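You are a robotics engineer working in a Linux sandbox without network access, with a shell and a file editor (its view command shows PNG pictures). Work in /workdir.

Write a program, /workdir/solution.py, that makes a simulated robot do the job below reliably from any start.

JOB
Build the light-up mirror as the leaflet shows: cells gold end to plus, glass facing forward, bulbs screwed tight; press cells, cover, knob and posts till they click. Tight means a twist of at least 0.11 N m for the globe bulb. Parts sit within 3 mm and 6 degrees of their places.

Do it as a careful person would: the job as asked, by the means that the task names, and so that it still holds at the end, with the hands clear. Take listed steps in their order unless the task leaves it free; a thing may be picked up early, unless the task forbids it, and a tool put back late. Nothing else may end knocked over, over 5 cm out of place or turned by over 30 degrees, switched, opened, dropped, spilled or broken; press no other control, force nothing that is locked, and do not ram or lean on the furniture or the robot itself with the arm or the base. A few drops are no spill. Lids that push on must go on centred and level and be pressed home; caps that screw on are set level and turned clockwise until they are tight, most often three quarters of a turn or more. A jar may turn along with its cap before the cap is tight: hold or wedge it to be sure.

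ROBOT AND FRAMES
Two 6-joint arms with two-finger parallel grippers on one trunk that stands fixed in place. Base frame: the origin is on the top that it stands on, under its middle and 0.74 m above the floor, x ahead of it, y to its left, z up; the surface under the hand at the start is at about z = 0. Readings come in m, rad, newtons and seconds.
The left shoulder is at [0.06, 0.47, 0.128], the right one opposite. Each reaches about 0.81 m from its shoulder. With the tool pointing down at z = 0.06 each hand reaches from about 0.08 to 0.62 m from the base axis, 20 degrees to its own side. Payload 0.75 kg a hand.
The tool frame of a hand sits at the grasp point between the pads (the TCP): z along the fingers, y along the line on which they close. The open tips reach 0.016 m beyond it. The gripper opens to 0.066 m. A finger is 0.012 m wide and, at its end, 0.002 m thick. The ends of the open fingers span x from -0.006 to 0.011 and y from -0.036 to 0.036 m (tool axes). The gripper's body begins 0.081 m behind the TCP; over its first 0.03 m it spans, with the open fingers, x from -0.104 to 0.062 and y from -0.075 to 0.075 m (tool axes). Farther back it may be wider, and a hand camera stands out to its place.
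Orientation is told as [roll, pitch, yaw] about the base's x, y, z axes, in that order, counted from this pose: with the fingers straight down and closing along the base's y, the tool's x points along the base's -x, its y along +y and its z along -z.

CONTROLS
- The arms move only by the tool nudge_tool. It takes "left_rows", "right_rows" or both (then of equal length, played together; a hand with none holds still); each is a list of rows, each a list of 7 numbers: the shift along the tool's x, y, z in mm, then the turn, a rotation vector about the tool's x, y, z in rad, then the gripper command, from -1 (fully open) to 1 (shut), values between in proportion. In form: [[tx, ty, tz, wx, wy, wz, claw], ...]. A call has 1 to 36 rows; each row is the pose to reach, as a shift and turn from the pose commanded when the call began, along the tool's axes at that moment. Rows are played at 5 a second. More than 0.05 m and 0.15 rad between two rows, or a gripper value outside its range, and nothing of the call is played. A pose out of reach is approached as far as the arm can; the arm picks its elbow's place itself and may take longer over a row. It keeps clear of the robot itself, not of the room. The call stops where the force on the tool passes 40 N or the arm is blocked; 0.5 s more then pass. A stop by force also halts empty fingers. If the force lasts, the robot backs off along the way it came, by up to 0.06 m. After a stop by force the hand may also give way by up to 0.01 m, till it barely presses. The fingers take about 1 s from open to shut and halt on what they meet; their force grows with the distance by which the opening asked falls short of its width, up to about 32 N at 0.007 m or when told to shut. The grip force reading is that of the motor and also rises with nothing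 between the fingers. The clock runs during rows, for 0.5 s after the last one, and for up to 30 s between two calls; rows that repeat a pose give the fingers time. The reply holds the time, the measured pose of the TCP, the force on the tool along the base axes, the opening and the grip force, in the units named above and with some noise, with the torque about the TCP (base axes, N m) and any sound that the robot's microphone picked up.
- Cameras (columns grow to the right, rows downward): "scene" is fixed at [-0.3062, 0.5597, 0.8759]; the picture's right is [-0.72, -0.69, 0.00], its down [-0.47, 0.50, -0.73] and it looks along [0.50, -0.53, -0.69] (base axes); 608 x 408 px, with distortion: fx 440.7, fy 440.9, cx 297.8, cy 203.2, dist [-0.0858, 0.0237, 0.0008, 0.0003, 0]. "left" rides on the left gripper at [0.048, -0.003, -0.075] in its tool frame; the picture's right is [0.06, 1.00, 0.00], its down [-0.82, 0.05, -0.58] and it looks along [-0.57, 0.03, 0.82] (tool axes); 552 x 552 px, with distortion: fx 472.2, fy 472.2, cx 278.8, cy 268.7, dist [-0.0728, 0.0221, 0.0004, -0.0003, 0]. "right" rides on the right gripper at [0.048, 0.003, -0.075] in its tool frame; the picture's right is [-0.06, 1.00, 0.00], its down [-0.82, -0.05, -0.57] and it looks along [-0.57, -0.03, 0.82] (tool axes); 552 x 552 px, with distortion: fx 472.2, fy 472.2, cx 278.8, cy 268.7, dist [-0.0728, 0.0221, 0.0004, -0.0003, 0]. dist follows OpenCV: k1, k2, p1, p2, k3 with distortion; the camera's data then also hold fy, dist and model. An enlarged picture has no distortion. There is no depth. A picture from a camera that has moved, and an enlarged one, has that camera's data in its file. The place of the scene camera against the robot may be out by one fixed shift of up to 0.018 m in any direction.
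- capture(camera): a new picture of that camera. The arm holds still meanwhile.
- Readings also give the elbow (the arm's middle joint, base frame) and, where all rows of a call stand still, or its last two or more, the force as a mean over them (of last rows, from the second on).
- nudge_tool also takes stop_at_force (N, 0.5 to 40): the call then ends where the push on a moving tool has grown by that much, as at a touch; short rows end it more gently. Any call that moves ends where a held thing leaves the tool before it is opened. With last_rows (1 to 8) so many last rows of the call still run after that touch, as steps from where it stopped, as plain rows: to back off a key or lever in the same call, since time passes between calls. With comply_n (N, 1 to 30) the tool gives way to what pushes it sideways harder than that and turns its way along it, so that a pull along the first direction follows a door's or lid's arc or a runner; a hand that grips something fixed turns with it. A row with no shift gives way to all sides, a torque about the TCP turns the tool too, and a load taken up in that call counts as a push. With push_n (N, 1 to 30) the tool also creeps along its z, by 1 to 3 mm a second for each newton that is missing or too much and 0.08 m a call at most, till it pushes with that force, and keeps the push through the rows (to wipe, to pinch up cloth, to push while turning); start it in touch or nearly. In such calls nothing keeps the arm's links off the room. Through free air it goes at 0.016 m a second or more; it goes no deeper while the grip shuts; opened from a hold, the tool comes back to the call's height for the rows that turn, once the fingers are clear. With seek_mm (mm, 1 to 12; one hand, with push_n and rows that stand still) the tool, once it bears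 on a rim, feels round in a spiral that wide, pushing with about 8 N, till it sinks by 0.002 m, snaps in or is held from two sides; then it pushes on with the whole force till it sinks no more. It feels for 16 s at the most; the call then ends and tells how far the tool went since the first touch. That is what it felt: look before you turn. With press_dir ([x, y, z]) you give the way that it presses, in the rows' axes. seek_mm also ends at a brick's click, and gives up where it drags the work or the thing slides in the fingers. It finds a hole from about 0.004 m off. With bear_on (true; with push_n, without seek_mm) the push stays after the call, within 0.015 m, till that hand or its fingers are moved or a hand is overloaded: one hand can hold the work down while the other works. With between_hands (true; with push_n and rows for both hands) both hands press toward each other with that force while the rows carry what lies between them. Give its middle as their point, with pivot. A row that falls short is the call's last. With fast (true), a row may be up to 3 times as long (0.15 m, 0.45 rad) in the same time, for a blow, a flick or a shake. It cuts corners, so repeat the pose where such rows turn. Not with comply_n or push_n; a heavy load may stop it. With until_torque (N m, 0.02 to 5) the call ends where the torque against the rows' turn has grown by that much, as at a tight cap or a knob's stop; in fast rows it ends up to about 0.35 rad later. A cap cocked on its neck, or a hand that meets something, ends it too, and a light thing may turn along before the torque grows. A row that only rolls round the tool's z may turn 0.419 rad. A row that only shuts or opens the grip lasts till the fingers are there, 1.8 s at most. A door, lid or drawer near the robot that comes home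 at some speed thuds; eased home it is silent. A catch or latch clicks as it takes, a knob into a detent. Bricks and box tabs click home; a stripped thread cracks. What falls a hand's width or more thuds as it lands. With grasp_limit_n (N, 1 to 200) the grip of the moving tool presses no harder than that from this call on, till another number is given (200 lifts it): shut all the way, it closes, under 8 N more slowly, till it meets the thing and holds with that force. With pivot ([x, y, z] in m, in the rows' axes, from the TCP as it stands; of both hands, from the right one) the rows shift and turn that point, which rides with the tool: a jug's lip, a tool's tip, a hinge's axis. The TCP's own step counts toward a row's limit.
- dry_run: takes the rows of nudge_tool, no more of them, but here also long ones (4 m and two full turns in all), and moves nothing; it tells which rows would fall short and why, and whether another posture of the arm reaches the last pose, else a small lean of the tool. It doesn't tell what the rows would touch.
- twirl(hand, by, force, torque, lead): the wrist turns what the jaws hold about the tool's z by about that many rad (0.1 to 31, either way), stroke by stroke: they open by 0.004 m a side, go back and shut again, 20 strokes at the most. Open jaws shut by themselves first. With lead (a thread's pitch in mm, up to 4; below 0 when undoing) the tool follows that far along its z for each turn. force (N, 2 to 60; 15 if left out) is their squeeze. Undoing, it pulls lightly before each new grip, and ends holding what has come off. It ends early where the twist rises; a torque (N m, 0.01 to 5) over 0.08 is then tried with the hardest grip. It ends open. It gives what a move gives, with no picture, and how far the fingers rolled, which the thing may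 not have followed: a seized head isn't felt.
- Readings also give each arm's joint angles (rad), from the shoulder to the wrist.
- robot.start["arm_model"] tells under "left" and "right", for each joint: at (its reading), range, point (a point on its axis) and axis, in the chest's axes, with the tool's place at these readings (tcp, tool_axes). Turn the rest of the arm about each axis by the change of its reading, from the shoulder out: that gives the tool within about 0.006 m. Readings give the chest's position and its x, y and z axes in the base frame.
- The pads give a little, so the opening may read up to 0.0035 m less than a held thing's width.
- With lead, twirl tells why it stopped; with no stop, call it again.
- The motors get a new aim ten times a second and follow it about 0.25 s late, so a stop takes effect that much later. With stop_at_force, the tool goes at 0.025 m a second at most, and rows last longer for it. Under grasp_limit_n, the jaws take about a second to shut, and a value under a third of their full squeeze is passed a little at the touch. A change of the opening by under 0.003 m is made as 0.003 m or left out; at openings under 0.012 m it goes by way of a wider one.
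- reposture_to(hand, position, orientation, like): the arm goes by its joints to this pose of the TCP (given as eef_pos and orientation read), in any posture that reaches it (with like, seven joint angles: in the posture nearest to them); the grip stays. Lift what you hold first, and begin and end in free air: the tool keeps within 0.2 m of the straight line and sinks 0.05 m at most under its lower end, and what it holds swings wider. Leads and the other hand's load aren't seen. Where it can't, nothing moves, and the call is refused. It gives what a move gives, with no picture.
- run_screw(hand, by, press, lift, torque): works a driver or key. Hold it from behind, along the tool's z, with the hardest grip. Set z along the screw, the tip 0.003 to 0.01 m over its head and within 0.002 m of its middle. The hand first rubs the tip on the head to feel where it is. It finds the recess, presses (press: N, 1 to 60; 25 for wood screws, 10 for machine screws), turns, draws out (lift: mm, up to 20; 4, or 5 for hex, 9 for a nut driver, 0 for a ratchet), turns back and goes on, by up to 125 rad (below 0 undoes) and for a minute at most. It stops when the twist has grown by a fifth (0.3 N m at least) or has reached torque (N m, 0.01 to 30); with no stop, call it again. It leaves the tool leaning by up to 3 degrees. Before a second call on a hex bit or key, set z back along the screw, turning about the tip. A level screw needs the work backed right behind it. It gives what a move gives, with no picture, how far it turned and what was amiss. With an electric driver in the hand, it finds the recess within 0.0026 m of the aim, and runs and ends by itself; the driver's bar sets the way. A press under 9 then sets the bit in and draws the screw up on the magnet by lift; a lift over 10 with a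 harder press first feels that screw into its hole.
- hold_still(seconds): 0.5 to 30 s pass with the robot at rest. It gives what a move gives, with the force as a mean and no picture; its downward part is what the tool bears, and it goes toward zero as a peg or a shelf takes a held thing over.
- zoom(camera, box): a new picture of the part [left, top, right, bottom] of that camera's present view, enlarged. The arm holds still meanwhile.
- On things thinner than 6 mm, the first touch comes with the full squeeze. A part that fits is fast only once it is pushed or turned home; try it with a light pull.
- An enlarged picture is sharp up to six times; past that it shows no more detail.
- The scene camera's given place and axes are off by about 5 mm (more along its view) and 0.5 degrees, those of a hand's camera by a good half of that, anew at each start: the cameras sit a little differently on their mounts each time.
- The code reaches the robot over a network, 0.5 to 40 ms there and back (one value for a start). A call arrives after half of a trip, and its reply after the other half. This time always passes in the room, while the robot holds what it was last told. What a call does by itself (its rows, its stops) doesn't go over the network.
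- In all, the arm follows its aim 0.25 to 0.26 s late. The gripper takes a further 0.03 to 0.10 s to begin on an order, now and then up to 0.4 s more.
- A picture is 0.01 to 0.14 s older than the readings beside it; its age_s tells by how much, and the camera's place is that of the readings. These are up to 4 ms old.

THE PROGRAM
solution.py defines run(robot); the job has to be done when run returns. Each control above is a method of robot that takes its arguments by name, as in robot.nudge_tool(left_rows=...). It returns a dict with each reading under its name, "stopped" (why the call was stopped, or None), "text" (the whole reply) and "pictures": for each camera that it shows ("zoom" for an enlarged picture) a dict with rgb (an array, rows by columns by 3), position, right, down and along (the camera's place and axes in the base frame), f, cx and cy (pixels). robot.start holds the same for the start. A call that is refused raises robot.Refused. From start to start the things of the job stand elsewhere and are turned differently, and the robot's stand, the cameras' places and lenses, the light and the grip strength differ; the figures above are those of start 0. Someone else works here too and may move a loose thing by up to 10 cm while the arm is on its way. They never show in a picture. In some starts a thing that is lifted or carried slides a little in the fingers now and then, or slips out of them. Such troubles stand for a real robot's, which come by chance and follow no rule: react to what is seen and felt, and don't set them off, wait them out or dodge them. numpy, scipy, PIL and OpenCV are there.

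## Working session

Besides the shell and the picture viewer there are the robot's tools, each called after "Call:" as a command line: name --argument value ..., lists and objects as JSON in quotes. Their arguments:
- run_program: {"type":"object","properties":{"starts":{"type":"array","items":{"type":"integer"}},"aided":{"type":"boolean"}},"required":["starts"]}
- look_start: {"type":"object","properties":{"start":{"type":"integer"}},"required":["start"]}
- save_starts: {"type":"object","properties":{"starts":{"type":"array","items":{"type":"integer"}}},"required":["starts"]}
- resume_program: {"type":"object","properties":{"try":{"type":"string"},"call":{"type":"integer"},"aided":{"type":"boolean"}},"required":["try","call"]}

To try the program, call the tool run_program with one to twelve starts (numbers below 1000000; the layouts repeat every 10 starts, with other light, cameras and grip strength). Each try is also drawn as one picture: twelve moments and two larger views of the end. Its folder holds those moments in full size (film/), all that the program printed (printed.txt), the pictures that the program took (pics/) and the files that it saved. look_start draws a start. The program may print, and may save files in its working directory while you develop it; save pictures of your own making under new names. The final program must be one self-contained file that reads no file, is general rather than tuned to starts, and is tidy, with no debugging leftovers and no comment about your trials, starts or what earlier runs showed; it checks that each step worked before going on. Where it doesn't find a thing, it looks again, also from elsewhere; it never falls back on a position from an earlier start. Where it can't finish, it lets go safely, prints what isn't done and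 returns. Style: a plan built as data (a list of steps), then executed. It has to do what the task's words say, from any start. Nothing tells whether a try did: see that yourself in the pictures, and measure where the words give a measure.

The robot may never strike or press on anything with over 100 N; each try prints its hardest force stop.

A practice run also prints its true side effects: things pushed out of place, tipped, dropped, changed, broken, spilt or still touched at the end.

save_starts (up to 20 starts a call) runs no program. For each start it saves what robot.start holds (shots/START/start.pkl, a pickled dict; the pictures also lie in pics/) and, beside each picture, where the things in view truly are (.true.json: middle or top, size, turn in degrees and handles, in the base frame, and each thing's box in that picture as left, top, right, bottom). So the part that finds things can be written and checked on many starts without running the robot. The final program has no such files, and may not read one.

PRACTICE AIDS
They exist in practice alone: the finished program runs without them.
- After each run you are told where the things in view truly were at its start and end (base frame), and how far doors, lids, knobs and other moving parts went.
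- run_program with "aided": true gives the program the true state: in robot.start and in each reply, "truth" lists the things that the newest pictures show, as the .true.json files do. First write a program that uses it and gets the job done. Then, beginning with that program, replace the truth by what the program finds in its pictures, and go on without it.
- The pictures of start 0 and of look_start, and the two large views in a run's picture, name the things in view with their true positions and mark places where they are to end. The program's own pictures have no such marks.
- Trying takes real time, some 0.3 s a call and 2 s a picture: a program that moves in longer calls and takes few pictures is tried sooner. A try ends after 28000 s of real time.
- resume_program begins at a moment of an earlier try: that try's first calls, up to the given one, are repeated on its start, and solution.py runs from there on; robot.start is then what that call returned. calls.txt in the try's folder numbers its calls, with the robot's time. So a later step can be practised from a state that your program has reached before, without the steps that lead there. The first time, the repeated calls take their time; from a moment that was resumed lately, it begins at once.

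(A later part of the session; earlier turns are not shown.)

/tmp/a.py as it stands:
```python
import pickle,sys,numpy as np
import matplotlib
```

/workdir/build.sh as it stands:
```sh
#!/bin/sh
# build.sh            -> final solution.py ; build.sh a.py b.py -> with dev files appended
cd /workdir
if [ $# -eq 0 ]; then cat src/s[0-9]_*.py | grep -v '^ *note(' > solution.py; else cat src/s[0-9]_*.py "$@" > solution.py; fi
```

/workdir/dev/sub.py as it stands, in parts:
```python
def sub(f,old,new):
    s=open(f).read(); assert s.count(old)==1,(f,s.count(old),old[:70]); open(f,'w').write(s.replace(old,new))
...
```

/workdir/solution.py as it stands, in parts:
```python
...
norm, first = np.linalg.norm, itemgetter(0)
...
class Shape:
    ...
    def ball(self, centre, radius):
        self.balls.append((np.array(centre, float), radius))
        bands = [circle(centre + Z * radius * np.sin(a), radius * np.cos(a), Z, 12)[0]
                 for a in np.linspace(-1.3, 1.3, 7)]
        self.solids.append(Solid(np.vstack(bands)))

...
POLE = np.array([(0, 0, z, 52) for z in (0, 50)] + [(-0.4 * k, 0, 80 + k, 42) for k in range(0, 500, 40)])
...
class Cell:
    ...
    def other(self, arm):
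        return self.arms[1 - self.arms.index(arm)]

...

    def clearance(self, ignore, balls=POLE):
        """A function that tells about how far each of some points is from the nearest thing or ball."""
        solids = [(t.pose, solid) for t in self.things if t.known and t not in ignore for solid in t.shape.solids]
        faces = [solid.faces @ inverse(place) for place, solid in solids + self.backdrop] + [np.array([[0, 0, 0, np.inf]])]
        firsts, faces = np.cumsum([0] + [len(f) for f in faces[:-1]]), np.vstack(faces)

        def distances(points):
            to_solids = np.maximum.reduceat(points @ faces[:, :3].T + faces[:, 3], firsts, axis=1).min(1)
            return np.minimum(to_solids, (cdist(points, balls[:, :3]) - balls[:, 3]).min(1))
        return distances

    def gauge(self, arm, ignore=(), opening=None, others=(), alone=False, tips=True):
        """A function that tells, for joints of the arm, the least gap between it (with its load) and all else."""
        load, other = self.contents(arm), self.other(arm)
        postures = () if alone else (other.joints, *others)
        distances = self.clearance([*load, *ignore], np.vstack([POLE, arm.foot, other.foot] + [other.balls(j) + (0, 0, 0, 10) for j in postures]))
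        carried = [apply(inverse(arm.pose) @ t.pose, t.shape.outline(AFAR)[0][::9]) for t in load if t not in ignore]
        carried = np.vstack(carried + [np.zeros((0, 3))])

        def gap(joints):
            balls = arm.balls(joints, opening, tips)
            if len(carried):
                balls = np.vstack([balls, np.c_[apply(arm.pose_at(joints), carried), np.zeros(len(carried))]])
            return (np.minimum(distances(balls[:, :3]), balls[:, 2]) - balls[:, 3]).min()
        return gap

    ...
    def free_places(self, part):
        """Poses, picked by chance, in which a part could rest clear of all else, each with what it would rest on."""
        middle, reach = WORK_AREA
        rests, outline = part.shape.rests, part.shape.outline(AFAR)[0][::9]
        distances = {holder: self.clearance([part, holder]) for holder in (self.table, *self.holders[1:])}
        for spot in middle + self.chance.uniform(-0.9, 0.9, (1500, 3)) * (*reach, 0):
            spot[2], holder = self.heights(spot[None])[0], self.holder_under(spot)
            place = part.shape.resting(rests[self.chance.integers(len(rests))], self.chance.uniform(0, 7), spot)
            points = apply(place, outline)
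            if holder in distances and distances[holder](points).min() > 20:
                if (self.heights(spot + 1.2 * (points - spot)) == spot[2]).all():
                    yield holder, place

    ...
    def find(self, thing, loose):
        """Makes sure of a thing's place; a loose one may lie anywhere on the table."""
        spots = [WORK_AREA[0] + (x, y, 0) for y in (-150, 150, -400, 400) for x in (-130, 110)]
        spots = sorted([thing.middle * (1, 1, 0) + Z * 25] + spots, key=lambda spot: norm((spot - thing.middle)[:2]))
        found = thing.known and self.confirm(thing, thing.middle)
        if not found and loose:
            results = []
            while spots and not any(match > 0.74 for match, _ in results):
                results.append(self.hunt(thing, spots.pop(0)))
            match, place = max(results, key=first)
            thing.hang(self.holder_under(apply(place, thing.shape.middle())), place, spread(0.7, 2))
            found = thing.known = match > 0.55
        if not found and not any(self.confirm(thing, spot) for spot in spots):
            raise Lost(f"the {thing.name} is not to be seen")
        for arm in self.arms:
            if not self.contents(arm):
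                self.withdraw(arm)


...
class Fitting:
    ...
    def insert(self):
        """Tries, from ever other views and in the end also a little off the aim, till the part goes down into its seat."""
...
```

```bash
cd /workdir && sed -n 330,640p src/s5_job.py
```

```text
        part, arm = self.part, self.arm

        def above(height):
            return raised(part.pose @ self.grasp, height)
        top = self.headroom(above(0))
        self.cell.withdraw(self.cell.other(arm))
        arm.grip(OPEN)
        arm.travel(above(top + 25))
        part.loosen(spread((1, 1, 0), (0, 0, 0.4)), pose(part.middle))
        sight = self.vision.follow(self.vision.snap(arm.camera), part, pose(part.middle))[part]
        if not sight.good or (sight.quality < 0.45 and self.tries == 1):
            raise Trouble("it is not as it was")
        arm.grip(opening)
        for _ in range(3):
            arm.steady(above(top), 1.0)
            if not self.vision.look(arm.camera, part.middle, 150)[part].good:
                raise Trouble("it is not where it was")
            note("fetch miss", arm.pose[:3, 3] - above(top)[:3, 3])
            if norm((arm.pose - above(top))[:2, 3]) < 1.3:
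                break
        arm.rise(above(0)[2, 3] - arm.pose[2, 3], 4)
        note("at grasp", arm.pose[:3, 3] - above(0)[:3, 3])
        if arm.pose[2, 3] > above(0)[2, 3] + 2:
            arm.rise(above(0)[2, 3] - arm.pose[2, 3], 2)
        if norm((arm.pose - above(0))[:3, 3]) > 4.5:
            raise Trouble("the fingers did not get round it")

    def take(self, force=200):
        self.arm.grip(0, force)
        if not 0.8 * self.kind.width - 1 < self.arm.width < self.kind.width + 2.5:
            raise Trouble("the fingers missed it")

    def fetch(self, way):
        part, self.arm, self.grasp = self.part, way.arm, way.grasp
        note("grasp", way.arm.side, f"{np.arccos(-(part.pose @ way.grasp)[2, 2].clip(-1)) / DEG:.0f}/{np.arccos(-(way.end @ way.grasp)[2, 2].clip(-1)) / DEG:.0f}", way.cost, way.opening, show(way.grasp), show(self.seat))
        self.failed.append(part.pose @ way.grasp)
        self.close_in(way.opening)
        self.take()
        self.failed.pop()
        if part.parent in self.cell.holders:
            part.parent.loosen(FLAT / 2)
        if not self.over_seat:
            self.home = part.parent, inverse(part.parent.pose) @ part.pose
        part.hang(self.arm, part.pose, GRIPPED * (1 if self.tries == 1 else 2.5), self.arm.pads)
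        self.lift()
        self.check_hold(self.arm.camera)

    def lift(self):
        """Lifts the part clear of its seat, or of whatever else it stands in."""
        if self.over_seat:
            height = self.depth + 10 - self.height()
        else:
            holder, place = self.home
            height = self.kind.lift + (holder.pose @ place - self.part.pose)[2, 3]
        if height > 0:
            self.arm.rise(height)

    def check_hold(self, camera, focus=None, span=None):
        """Looks how the part sits between the pads now."""
        part, arm = self.part, self.arm
        if not self.gripped:
            raise Trouble("it slipped out of the fingers")
        picture = self.vision.snap(camera, focus, span)
        part.loosen(SLIDE * (0.7, 1.5, 1, 1, 1, 0.8), arm.pads)
        sights = self.vision.fit(picture) if camera is arm.camera else self.vision.follow(picture, part, arm.pads)
        note("held", arm.width, show(inverse(part.pose) @ arm.pose @ inverse(self.grasp)))
        return sights

    # putting in

    def above_seat(self, height):
        """The tool pose that holds the part that high above its seat: upright, or else with the hand as it took it."""
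        seat, tool = self.host.pose @ self.seat, inverse(self.part.pose) @ self.arm.pose
        if self.upright:
            return raised(seat @ tool, height)
        misses = apply(seat @ self.grasp @ inverse(tool), self.kind.marks) - apply(seat, self.kind.marks)
        return pose(-np.r_[misses[:, :2].mean(0), misses[:, 2].min() - height]) @ seat @ self.grasp

    def choose_seat(self):
        """Finds a turn of the seat that can be reached with the part as it sits in the fingers now."""
        gap, seat = self.cell.gauge(self.arm, [self.part], alone=True, tips=False), self.seat
        for self.upright, turn in product((True, False), self.turns):
            self.seat = seat @ turned(Z, turn * DEG)
            if strain(self.arm, self.above_seat(0), self.depth + 25, lambda joints: gap(joints) + 2) < np.inf:
                return True
        self.seat = seat
        return False

    def misses(self):
        """How far each of the part's marks is from where it belongs."""
        return apply(self.part.pose, self.kind.marks) - apply(self.host.pose @ self.seat, self.kind.marks)

    def height(self):
        return self.misses()[:, 2].max()

    def watch(self, height):
        """Lets the free hand's camera see the part's marks, at about that height, against the host."""
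        camera, place = self.cell.other(self.arm).camera, raised(self.host.pose @ self.seat, height + 6)
        length = norm(self.kind.marks[0])
        views = [(place[:3, 3], 90 + length)] if length < 50 else [(mark, 90) for mark in apply(place, self.kind.marks)]
        return [self.vision.look(camera, *view) for view in views]

    def oversee(self):
        """Makes sure, with the free hand's camera, of the part in the hand and of its host."""
        camera, place = self.cell.other(self.arm).camera, (self.host.pose @ self.seat)[:3, 3] + Z * (self.depth + 10)
        sights = self.check_hold(camera, place, 220 + norm(self.kind.marks[0]))
        if sights[self.host].length > 150 and not sights[self.host].good:
            raise Trouble(f"the {self.host.name} is not where it was")

    def viewpoints(self):
        """Takes the free hand from one place to the next from which it sees the seat."""
        target = (self.host.pose @ self.seat)[:3, 3] + Z * (self.depth + 10)
        others = [self.arm.solve(self.above_seat(height)) for height in (0, self.depth + 30)]
        others = [joints for joints in others if joints is not None]
        for _ in range(2):
            for _ in self.cell.tour(self.cell.other(self.arm), target, [self.part], 6, others=others):
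                self.oversee()
                self.watch(self.height())
                yield

    def insert(self):
        """Tries, from ever other views and in the end also a little off the aim, till the part goes down into its seat."""
        kind, arm = self.kind, self.arm
        arm.travel(self.above_seat(self.depth + 25))
        self.check_hold(arm.camera)
        self.vision.look(self.cell.scene, self.part.middle, 260)
        viewpoints = self.viewpoints()
        next(viewpoints, None)
        arm.settle(self.above_seat(self.depth + 10))
        self.cell.heard.clear()
        for attempt in range(10):
            next(viewpoints, None)
            probe = 0.3 * max(0, attempt - 3) * np.array([np.cos(2.4 * attempt), np.sin(2.4 * attempt), 0])
            for _ in range(3):
                marks = apply(inverse(arm.pose) @ self.part.pose, kind.marks)
                arm.steady(pose(probe) @ self.above_seat(self.depth + 3), kind.play, marks)
                self.part.loosen(spread(0.2, 0.15), arm.pads)
                self.watch(self.depth)
                note("hover", self.misses().ravel())
                if norm((self.misses() - probe)[:, :2], axis=1).max() < kind.play + 0.3:
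                    break
            self.descend()
            self.host.loosen(FLAT * (self.host is not self.cell.table))
            if self.clicked():
                return
            self.oversee()
            note("lowered", self.misses().ravel())
            if self.height() < kind.shy:
                return
            self.lift()
            if not self.choose_seat():
                break
        raise Trouble("it would not go in")

    def descend(self):
        """Lowers the part bit by bit, till it is at its seat or something holds it up."""
        while (height := self.misses()[:, 2].mean()) > 0.8 and not self.clicked():
            inside = height < self.depth - 8
            if self.arm.bearing() > (11 if inside else 7):
                break
            self.arm.rise(-min(height + 1, 14 if inside and self.arm.bearing() < 4 else 6), 3.5)
            note("  down", self.misses().ravel(), self.arm.bearing(), self.cell.heard)
        self.arm.ease()

    def clicked(self):
        return self.action == "press" and any(word in sound for sound in self.cell.heard for word in ("snap", "click"))

    def push_home(self):
        """Presses the part home from above, with shut fingers."""
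        arm, top = self.arm, apply(self.part.pose, Z * self.part.shape.corners()[:, 2].max())
        gap = self.cell.gauge(arm, [self.part], 0, alone=True, tips=False)
        tools = [pointing(top, heading, lean) @ pose(-TIPS) for heading in ROUND for lean in (0, 10, 20)]
        tool = min(tools, key=lambda tool: strain(arm, tool, 25, gap))
        self.cell.withdraw(self.cell.other(arm))
        arm.grip(0)
        arm.travel(raised(tool, 25))
        arm.steady(raised(tool, self.kind.shy + 2), 1.5)
        arm.rise(tool[2, 3] - arm.pose[2, 3] - 1, 2)
        arm.bear_down(apply(tool, TIPS), self.clicked)
        arm.rise(25)
        arm.grip(OPEN)
        if not self.clicked():
            raise Trouble("it did not click")
        self.part.hang(self.host, self.host.pose @ self.seat, LET_GO / 2)

    def let_go(self, place, deviation):
        """Opens the fingers, draws them off the part and looks at it."""
        part, arm = self.part, self.arm
        part.hang(self.host, place, deviation)
        for thing in {self.host, self.cell.holders[0]} - {self.cell.table}:
            thing.loosen(FLAT / 3)
        arm.grip(self.kind.width + 2 * self.kind.room[1])
        arm.rise(self.headroom(arm.pose) + 10)
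        arm.grip(OPEN)
        return self.vision.look(arm.camera)

    def release(self):
        sights = [self.let_go(self.host.pose @ self.seat, LET_GO), *self.watch(0)]
        note("left", show(inverse(self.host.pose @ self.seat) @ self.part.pose))
        if not self.clicked() and not (self.seated and any(sight[self.part].good for sight in sights)):
            raise Trouble("it did not stay in its seat")

    # screwing

    def screw(self):
        """Turns the part, stroke by stroke and following it down, till it takes a twist of TWIST."""
        part = self.part
        self.arm = arm = self.cell.nearest_arms(part.pose)[0]
        outward = np.arctan2(*(part.pose[:3, 3] - arm.pivots[0])[1::-1]) / DEG
        self.grasp = inverse(part.pose) @ pointing(apply(part.pose, GLOBE) + Z * 4, outward)
        self.close_in(self.kind.width + 2 * self.kind.room[0])
        to_go = self.height() + 1
        part.loosen(spread((0, 0, 3), 0))
        arm.roll(-STROKE / 2)
        for stroke in range(12):
            self.take(16)
            free = arm.roll(STROKE, np.clip(to_go - 1.3 * stroke, 0, 1.3), 0.1, until_torque=0.15)
            note(tell(self, "stroke"))
            if not free:
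                break
            arm.grip(self.kind.width + 9)
            arm.roll(-STROKE)
        self.take()
        tight = not free and arm.twist(TWIST)
        note(tell(self, f"tight {tight}"))
        sight = self.let_go(raised(self.host.pose @ self.seat, 2), spread((0.5, 0.5, 3), 1))[part]
        note("screwed", show(inverse(self.host.pose @ self.seat) @ part.pose))
        self.finished = tight and sight.good and self.height() < 4
        if not self.finished:
            raise Trouble("it is not yet tight")


# ---------------------------------------------------------------- doing the job

def learn(cell, arm):
    """Lets a hand learn its errors by seeing the holders from several sides. Tells how well the views agree."""
    plinth, *trays = cell.holders
    tray, matches = min(trays, key=lambda t: norm(t.pose[:3, 3] - arm.pivots[0])), []
    cell.calibrate(arm)
    for holder, count, distances in ((plinth, 1, (330, 290)), (plinth, 3, (230, 280)), (tray, 2, (310, 360))):
        for _ in cell.tour(arm, apply(holder.pose, Z * 30), [holder], count, distances, (45, 60, 75), 45):
            matches.append(cell.pin(cell.vision.snap(arm.camera), holder))
    note("learnt", arm.side, np.array(matches), arm.offsets.error / DEG, arm.base.error, arm.camera.link.error * (1, 1, 1, 57, 57, 57))
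    cell.withdraw(arm)
    return np.mean(sorted(matches)[:3])


def get_bearings(cell):
    """Finds the holders, and has each arm learn its errors."""
    plinth = cell.holders[0]
    cell.survey()
    leaflet = [(x, y, z) for x, z in ((160, 0), (400, 0), (400, 275), (285, 275)) for y in (-220, 220)]
    cell.backdrop = [(plinth.pose, Solid(leaflet))]
    for arm in cell.arms:
        for needed in (0.7, 0.65, 0):
            undo = cell.vision.remember(plinth)
            if learn(cell, arm) > needed:
                break
            undo()


def assign(cell):
    """Gives each step of the plan its part; a step that screws works on the part of the step before."""
    stock, fittings = list(cell.things), []
    for step in PLAN:
        part = fittings[-1].part if step.action == "screw" else stock.pop([t.name for t in stock].index(step.part))
        host = next(t for t in cell.things if t.name == step.host)
        fittings.append(Fitting(cell, step.action, part, host, pose(step.seat)))
        cell.nests[step.part].append((host, pose(step.seat)))
    return fittings


def work_through(fittings):
    """Always works on the first step that is not done."""
    while not all(fitting.done for fitting in fittings):
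        for fitting in fittings:
            fitting.finished = fitting.done
        next(fitting for fitting in fittings if not fitting.finished).attempt()


def clear_hands(cell, fittings):
    """Puts back what is still held, and takes both hands away from the work."""
    moves = [fitting.abandon for fitting in fittings if fitting.tries and not fitting.done]
    for move in moves + [partial(cell.withdraw, arm) for arm in cell.arms]:
        try:
            move()
        except (Trouble, cell.robot.Refused) as trouble:
            print("on leaving:", trouble)


def run(robot):
    cell = Cell(robot)
    lay_out(cell)
    fittings = assign(cell)
    try:
        get_bearings(cell)
        work_through(fittings)
    except (Trouble, robot.Refused) as trouble:
        print("giving up:", trouble)
    clear_hands(cell, fittings)
    left = [f"{fitting.action} {fitting.part.name}" for fitting in fittings if not fitting.done]
    print("not done: " + ", ".join(left) if left else "the mirror is built")
```

```bash
cd /workdir && export OMP_NUM_THREADS=1 OPENBLAS_NUM_THREADS=1 && cat dev/sub.py && cat > /tmp/e1.py <<'EOF'
import sys; sys.path.insert(0,'dev')
from sub import *
sub(k, '''    def clearance(self, ignore, balls=POLE):
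        """A function that tells about how far each of some points is from the nearest thing or ball."""
''', '''    def clearance(self, ignore, more=()):
        """A function that tells about how far each of some points is from the things, the robot's trunk and more balls."""
        balls = np.vstack([POLE, *(arm.foot for arm in self.arms), *more])
''')
sub(k, '''        distances = self.clearance([*load, *ignore], np.vstack([POLE, arm.foot, other.foot] + [other.balls(j) + (0, 0, 0, 10) for j in postures]))
''', '''        distances = self.clearance([*load, *ignore], [other.balls(joints) + (0, 0, 0, 10) for joints in postures])
''')
sub(k, '''            if holder in distances and distances[holder](points).min() > 20:
''', '''            cramped = any(norm((spot - arm.pivots[0])[:2]) < 220 for arm in self.arms)
            if holder in distances and not cramped and distances[holder](points).min() > 20:
''')
sub(k, 'match > 0.74 for', 'match > 0.72 for')
sub(k, 'match > 0.55', 'match > 0.62')
EOF
python /tmp/e1.py && grep -n "clearance(" src/*.py && sh build.sh && awk 'length > 120 {print FILENAME": "FNR": "length}' solution.py | wc -l && awk 'length > 128 {print FNR": "length": "$0}' solution.py
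```

```text
def sub(f,old,new):
    s=open(f).read(); assert s.count(old)==1,(f,s.count(old),old[:70]); open(f,'w').write(s.replace(old,new))
def between(f,start,end,new):
    s=open(f).read(); assert s.count(start)==1,(f,s.count(start),start); i=s.index(start); e=s.index(end,i); open(f,'w').write(s[:i]+new+s[e:])
c,a,j,k,kit=['/workdir/src/'+n for n in('s4_cell.py','s3_arm.py','s5_job.py','s1_core.py','s2_kit.py')]Traceback (most recent call last):
  File "/tmp/e1.py", line 3, in <module>
    sub(k, '''    def clearance(self, ignore, balls=POLE):
    ~~~^^^^^^^^^^^^^^^^^^^^^^^^^^^^^^^^^^^^^^^^^^^^^^^^^^^
            """A function that tells about how far each of some points is from the nearest thing or ball."""
            ^^^^^^^^^^^^^^^^^^^^^^^^^^^^^^^^^^^^^^^^^^^^^^^^^^^^^^^^^^^^^^^^^^^^^^^^^^^^^^^^^^^^^^^^^^^^^^^^
    ...<2 lines>...
            balls = np.vstack([POLE, *(arm.foot for arm in self.arms), *more])
            ^^^^^^^^^^^^^^^^^^^^^^^^^^^^^^^^^^^^^^^^^^^^^^^^^^^^^^^^^^^^^^^^^^
    ''')
    ^^^^
  File "/workdir/dev/sub.py", line 2, in sub
    s=open(f).read(); assert s.count(old)==1,(f,s.count(old),old[:70]); open(f,'w').write(s.replace(old,new))
                             ^^^^^^^^^^^^^^^
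AssertionError: ('/workdir/src/s1_core.py', 0, '    def clearance(self, ignore, balls=POLE):\n        """A function tha')
```

```bash
cd /workdir && cat src/s2_kit.py && cat dev/t_fake.py && python -c "import pyflakes" ; python -c "import pycodestyle"
```

```text
# ---------------------------------------------------------------- the kit
# A part's frame has the axes of the finished mirror: x to its back, y to the left, z up.

def slab(shape, half_x, half_y, top, rounding, openings=(), bottom=0.3):
    """A plate with rounded corners and softened edges."""
    outline = []
    for k in (1, -1):
        x, y = half_x - rounding - 1, half_y - rounding - 1
        shape.rod((k * (half_x - 1), -y, top - 1), (k * (half_x - 1), y, top - 1), 1)
        shape.rod((-x, k * (half_y - 1), top - 1), (x, k * (half_y - 1), top - 1), 1)
        for j in (1, -1):
            centre = np.array([k * (half_x - rounding), j * (half_y - rounding), 0])
            outline += [centre + rounding * np.array([k * np.cos(a), j * np.sin(a), 0]) for a in np.arange(4) * 30 * DEG]
    shape.rectangle((0, 0, bottom), half_x - 0.2, half_y - 0.2, rounding + 1)
    shape.solids.append(Solid(outline + [p + Z * top for p in outline], openings))


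def plinth_shape():
    s = Shape(2.0, ())
    bay, holes = (-25, 62, 34, 40), [(45, 100, 10.3, 12.3), (45, -100, 10.3, 12.3), (-30, -92, 3.3, 6.3)]
    slab(s, 70, 125, 30, 10, [(x, y, a + 1.5, b + 1.5) for x, y, a, b in [bay] + holes])
    for (x, y, a, b), wide, deep in [(bay, 1, 1)] + [(hole, 1.5, 2) for hole in holes]:
        s.rectangle((x, y, 30 - deep), a, b)
        s.rectangle((x, y, 30), a + wide, b + wide)
    for x in (-40.5, -9.5):
        for side in (0.75, -0.75):
            for k in (1, -1):
                s.line((x + side, 11 + k, 30), (x + side, 11 + 4 * k, 30))
                s.line((x + k, 11 + side, 30), (x + 4 * k, 11 + side, 30))
    s.cylinder((-30, -30, 32), (-30, -30, 41), 3)
    s.paint("pink", (-64, -45, -15, 20, 64), np.linspace(-116, 0, 6), 30.2)
    s.paint("pink", (-64, 22, 64), np.linspace(20, 116, 5), 30.2)
    return s


def tray_shape(half_x=135, half_y=90, top=22, rounding=5):
    s = Shape(2.5, ())
    slab(s, half_x, half_y, top, rounding)
    s.paint("wood", np.linspace(8 - half_x, half_x - 8, 10), np.linspace(5 - half_y, half_y - 5, 6), top + 0.2)
    return s


def cell_shape(radius=8.9, minus=32.3, band=-14.2, plus=-30.7):
    s = Shape(axis=Y)
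    s.cylinder((0, plus, 0), (0, minus, 0), radius)
    for y, inset in ((minus, 0.3), (band, 0), (plus, 0.3)):
        s.ring((0, y, 0), radius - inset, Y)
    for angle in np.arange(8) * 45 * DEG:
        x, z = 9.1 * np.cos(angle), 9.1 * np.sin(angle)
        s.paint("blue", x, np.linspace(-8, 28, 5), z)
        s.paint("gold", x, (-28, -23, -18), z)
    return s


def cover_shape(under=6.5, top=8.5, grip_x=6, grip_y=15.6, height=22, skirt_x=33.7, skirt_y=39.7, chamfer=1.5):
    s = Shape()
    s.block((-37, -43, under), (37, 43, top), 2)
    s.block((-grip_x, -grip_y, top), (grip_x, grip_y, height), 1.5)
    s.block((-skirt_x, -skirt_y, chamfer), (skirt_x, skirt_y, under + 1), 2)
    s.rectangle((0, 0, 0), skirt_x - chamfer, skirt_y - chamfer)
    s.paint("white", (-30, -18, 18, 30), (-35, -12, 12, 35), top + 0.2)
    return s


def knob_shape(radius=12.85, seam=12, top=16.2, rim=12.2):
    s = Shape(1.2, ((0, 0, 0), (180, 0, 0), (90, 0, 0)), Z)
    s.cylinder((0, 0, 0), (0, 0, 16), radius)
    s.ring((0, 0, 0), radius)
    s.ring((0, 0, 0), 4.3)
    s.ring((0, 0, seam), radius)
    s.ring((0, 0, top), rim)
    s.paint("gold", (-7, 0, 7), (-7, 0, 7), 17)
    for angle in np.arange(12) * 30 * DEG:
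        s.paint("gold", 13.1 * np.cos(angle), 13.1 * np.sin(angle), (3, 6, 9))
    return s


def post_shape(shoulder=144.1, peg=6, peg_y=6, groove=3.6, mouth=6.15, chamfer=1.55, foot=1.2, seam=23.9, half_x=9.9, half_y=11.9):
    s = Shape(1.8, ((0, 0, 0), (90, 0, 0), (0, 90, 0)))
    s.solids.append(Solid(corners((-half_x, -half_y, foot), (half_x, half_y, shoulder))))
    s.block((-peg, -peg_y, shoulder - 1), (peg, peg_y, 155 - chamfer))
    s.rectangle((0, 0, 155), peg - chamfer, peg_y - chamfer)
    s.rectangle((0, 0, 0), half_x - foot, half_y - foot)
    s.rectangle((0, 0, foot), half_x, half_y)
    s.rectangle((0, 0, seam), half_x, half_y)
    for k in (1, -1):
        for x in (half_x, mouth):
            s.line((k * x, -11, shoulder), (k * x, 11, shoulder))
        for y in (half_y, -half_y):
            s.line((k * half_x, y, 3), (k * half_x, y, shoulder - 1))
            s.line((k * groove, y, 28), (k * groove, y, shoulder - 12))
            s.line((k * mouth, y, shoulder), (k * half_x, y, shoulder))
    return s


def mirror_shape(half_x=2.8, half_y=91.9, height=119):
    s = Shape(2.0)
    s.block((-half_x, -half_y, 0), (half_x, half_y, height))
    return s


def rail_shape(top=30.6, pitch=62, outer=12.4, inner=8.9, half_x=16.05, half_y=122.1, bottom=0.1):
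    s = Shape(2.0)
    slab(s, half_x, half_y, top, 4, bottom=bottom)
    for y in pitch * np.array([-1.5, -0.5, 0.5, 1.5]):
        s.ring((0, y, top + 0.1), outer)
        s.ring((0, y, top + 0.1), inner)
    s.paint("pink", (-10, 10), (-114, -62, 0, 62, 114), top + 0.2)
    s.paint("pink", (-16.1, 16.1), np.linspace(-105, 105, 8), 15)
    return s


def bulb_shape(radius=16.4, neck=9.95, collar=15.4, screw=6.6, inset=0.25):
    s = Shape(1.2, ((74, 0, 0), (40, 0, 0)), Z)
    s.ball((0, 0, 40.5), radius)
    s.cylinder((0, 0, collar + 1), (0, 0, 22), neck)
    s.solids.append(Solid(np.vstack([circle(Z * z, r, Z, 16)[0] for z, r in ((22, neck), (30, 12.6))])))
    s.ring((0, 0, collar), neck - inset)
    s.cylinder((0, 0, 4), (0, 0, collar), screw)
    s.paint("white", (-7, 0, 7), (-7, 0, 7), 40.5 + radius)
    return s


def magnifier_shape(centre=70.2, radius=27.3, half=4.2, glass=24.7, stem_x=2.8, stem_y=5.9):
    s = Shape(1.5, ((0, 90, 0), (0, -90, 0)))
    s.cylinder((-half, 0, centre), (half, 0, centre), radius)
    for x in (half, -half):
        s.ring((x * 0.9, 0, centre), radius - 0.2, X)
    s.ring((-half, 0, centre), glass, X)
    s.block((-stem_x, -stem_y, 0), (stem_x, stem_y, centre - radius + 1))
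    for angle in np.arange(16) * 22.5 * DEG:
        s.paint("gold", 0, 28.2 * np.cos(angle), centre + 28.2 * np.sin(angle))
    s.paint("gold", half + 0.3, (-14, 0, 14), centre + np.array([-14, 0, 14]))
    return s


def finger_shape(opening):
    """The edges of a hand's fingers that its own camera sees, in the tool frame."""
    s = Shape(0.8)
    for k in (1, -1):
        def point(x, y, z):
            return x, k * (opening / 2 + y), z
        s.line(point(7.7, 0, 14.8), point(-0.5, 0, 14.9))
        s.line(point(-2.2, 0.2, 13.1), point(-23.3, 6.0, -45))
        s.line(point(8.3, 3.45, 13.3), point(14.0, 15.8, -15))
    return s
# kinematic dry run without pictures: checks reach, routes and grasps
exec(open('dev/t_scene.py').read().split("if __name__")[0])
import json
class Ideal(Fake):
    def __init__(s,n): super().__init__(n);s.state={k:v for k,v in s.start.items()};s.state.update(stopped=None,text='',left_wrist_torque=[0,0,.4],right_wrist_torque=[0,0,.4]);s.cmd={};s.rows=0
    def _set(s,side,m):
        a=[a for a in s.cell.arms if a.side==side][0];q=a._invert(m,a.joints if a.command is None else a.aim);assert q is not None
        s.cmd[side]=m;q=q-a.lag;m=a._chain(q)[0];r=(m@FINGERS_DOWN)[:3,:3]
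        s.state[side+'_eef_pos']=m[:3,3]/1000;s.state[side+'_orientation']=[np.arctan2(r[2,1],r[2,2]),-np.arcsin(r[2,0]),np.arctan2(r[1,0],r[0,0])];s.state[side+'_joint angles']=np.insert(q,2,0)
    def reposture_to(s,hand,position,orientation,like): s._set(hand,reading({hand+'_eef_pos':position,hand+'_orientation':orientation},hand));return dict(s.state)
    Refused=ValueError
    def hold_still(s,**k): return dict(s.state)
    def twirl(s,**k): return dict(s.state,stopped='tight')
    def nudge_tool(s,**k):
        for side in('left','right'):
            if side+'_rows' in k:
                r=k[side+'_rows'][-1];s.rows+=len(k[side+'_rows'])+2.5;s.state['clock']=s.rows/5
                if side in s.cmd: s._set(side,s.cmd[side]@pose(r[:3],r[3:6]))
                s.state[side+'_width']=max((1-r[6])*.033,s.hold if r[6]==1 else 0)
        return dict(s.state,stopped='torque' if 'until_torque' in k else None)
def only(robot): return range(17)
Cell.calibrate=lambda s,a:None
Vision.snap=lambda s,*a,**k:None
Vision.fit=lambda s,*a,**k:defaultdict(lambda:Sight(100,1,1))
def acq(s,p,things,*a,**k):
    if not things[0].known:
        t=json.load(open(f'shots/{N}/pics/000_scene.true.json'));t=t if isinstance(t,list) else t['things'];nm={'bulb tray':'bulb holder','frame tray':'frame holder'}.get(things[0].name)
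        x=[x for x in t if x['name']==nm]
        things[0].hang(None,pose((x[0]['centre'][0]*1000,x[0]['centre'][1]*1000,0),Z*(x[0]['yaw']+90)*DEG) if x else pose((176,0,0)),FLAT)
    for t in things: t.known=True
    return True
Vision.acquire=acq
Arm.bear_down=lambda s,*a:s.cell.heard.append("snap") if s.opening<1 and not s.cell.contents(s) or np.random.rand()<.5 else None
Vision.follow=lambda s,*a,**k:defaultdict(lambda:Sight(100,1,1))
_ci=Cell.__init__
def ci(s,robot):
    _ci(s,robot);robot.robot.cell=s
    for a in s.arms: s.belief.mean[a.offsets.at]=np.random.default_rng(N+len(a.side)).normal(0,1,6)*np.array([1,1,1,3,3,3])*DEG*ERR
Cell.__init__=ci
_fi=Fitting.attempt
def fi(s): s.cell.robot.robot.hold=s.kind.width/1000;_fi(s)
Fitting.attempt=fi
DBG['dir']='/tmp';ERR=float(sys.argv[1])
for N in map(int,sys.argv[2:]):
    TXT.clear();r=Ideal(N);r.hold=0;run(r);_print(N,r.state['clock'],[' '.join(l.split()[1:3]) for l in TXT if l.startswith(('grasp','narrow'))])Traceback (most recent call last):
  File "<string>", line 1, in <module>
    import pyflakes
ModuleNotFoundError: No module named 'pyflakes'
Traceback (most recent call last):
  File "<string>", line 1, in <module>
    import pycodestyle
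ModuleNotFoundError: No module named 'pycodestyle'
```

```bash
cd /workdir && export OMP_NUM_THREADS=1 OPENBLAS_NUM_THREADS=1 && sed -i 's/^sub(k,/sub(c,/' /tmp/e1.py && python /tmp/e1.py && grep -n "clearance(" src/*.py && sh build.sh && for f in src/s[0-9]_*.py; do grep -nv '^ *note(' $f | awk -v f=$f '{l=$0; sub(/^[0-9]+:/,"",l); if (length(l)>120) print substr(f,5,2)":"$0}'; done
```

```text
src/s1_core.py:720:        distances, to_nests = self.cell.clearance([self.part]), [inverse(nest) for nest in self.nests]
src/s4_cell.py:65:    def clearance(self, ignore, more=()):
src/s4_cell.py:81:        distances = self.clearance([*load, *ignore], [other.balls(joints) + (0, 0, 0, 10) for joints in postures])
src/s4_cell.py:253:        distances = {holder: self.clearance([part, holder]) for holder in (self.table, *self.holders[1:])}
src/s5_job.py:292:        distances = cell.clearance([part, cell.holder_under(part.middle)])
s1:95:    return np.stack(np.meshgrid(*[np.arange(-r, r + step / 2, step) for r in np.ones(2) * reach], [0]), -1).reshape(-1, 3)
s1:300:        return np.pad(np.float32(maps + [self.colour_map(c) for c in colours]), ((0, 0), (1, 1), (1, 1)), constant_values=CHANCE)
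s1:575:            masks = np.split(unhidden(eye, apply(place, np.vstack(sets)), bodies), np.cumsum([len(s) for s in sets])[:-1])
s1:647:        for enough, reach, angles, doubt in ((0.85, (0, 24), np.zeros(1), 1), (0.68, 20, np.arange(-24, 25, 3) * DEG, 2.5)):
s1:697:        probes = [self.vision.probes(picture, [(self.part, place)], self.colours, bodies) for picture, bodies, _ in self.views]
s1:698:        scores = [view[0].scores(maps, own, np.zeros((1, 3)))[0] for view, maps, own in zip(self.views, self.maps, probes)]
s1:726:                kept += [place] * all(abs(apply(place - other, shape.middle() + AROUND)).max() > apart for other in kept)
s2:15:            outline += [centre + rounding * np.array([k * np.cos(a), j * np.sin(a), 0]) for a in np.arange(4) * 30 * DEG]
s2:80:def post_shape(shoulder=144.1, peg=6, peg_y=6, groove=3.6, mouth=6.15, chamfer=1.55, foot=1.2, seam=23.9, half_x=9.9, half_y=11.9):
s3:15:TIP_BALLS = np.array([(3 + k * x, r, z, r) for x, z, r in ((4.2, 12.5, 3), (5.5, 4, 4.5), (7, -6, 6.5), (8, -17, 9)) for k in (1, -1)])
s3:18:                      + [(48, 0, -78, 15), (-78, 14, -122, 30), (-78, -14, -122, 30), (0, 0, -130, 36), (0, 0, -180, 40)])
s3:136:            limbs = [Solid(np.vstack([p + corners([-38] * 3, [38] * 3) for p in pivots[[a, b]]])) for a, b in ((1, 2), (2, 4))]
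s3:178:            commands += [last @ pose(step[:3, 3] * i / count, rotation_vector(step) * i / count) for i in range(1, count + 1)]
s3:242:        """Settles again and again, till these points of the tool frame lie within play of their aim, seen from above."""
s3:326:                                                ((-106, -34, -150), (-45, 34, -95)), ((-40, -40, -230), (40, 40, -100)))]
s4:66:        """A function that tells about how far each of some points is from the things, the robot's trunk and more balls."""
s4:69:        faces = [solid.faces @ inverse(place) for place, solid in solids + self.backdrop] + [np.array([[0, 0, 0, np.inf]])]
s4:127:                between = up + (down - up) * self.chance.uniform(0, 1, 6) + self.chance.normal(0, scatter, 6) * (1, 1, 1, 0, 1, 0)
s4:146:    def tour(self, arm, target, things, count, distances=(170, 215, 270), elevations=(20, 35, 50, 65), margin=22, others=()):
s4:147:        """Takes the arm to well separated places from which it sees most of the things near target, and yields at each."""
s4:212:        for camera in chain([self.scene], self.sweep(middle + Y * 250), self.sweep(middle - Y * 250), self.sweep(middle)):
s4:239:        return next((h for h in self.holders if h.shape.solids[0].gap(apply(inverse(h.pose), point * (1, 1, 0))) < 1), self.table)
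s4:285:        places = hunt.refine(places + hunt.scan(spot, 24, 3) + [nest for nest in hunt.nests if norm(nest[:3, 3] - spot) < 80])
s5:58:    *[Step(action, "bulb", "rail", (0, y, z)) for y in (93, 31, -31, -93) for action, z in (("set", 23.5), ("screw", 15.4))],
s5:127:        self.cell, self.vision, self.action, self.part, self.host, self.seat = cell, cell.vision, action, part, host, seat
s5:252:        grasps = sorted(((cost + slant(tool) + slant(motion @ tool), cost, tool) for cost, tool in self.grasps(place)), key=first)
s5:262:                        total = cost + strain(arm, end @ grasp, rise, at_end) + 0.6 * norm(rotation_vector(inverse(end) @ ends[0]))
s5:270:        return self.best_way(place, [self.host.pose @ self.seat @ turned(Z, turn * DEG) for turn in self.turns], self.depth + 40)
s5:275:        for holder, place in islice(self.cell.free_places(part), 200 if self.best_way(part.pose, [part.pose], 0) else 0):
s5:451:        """Tries, from ever other views and in the end also a little off the aim, till the part goes down into its seat."""
```

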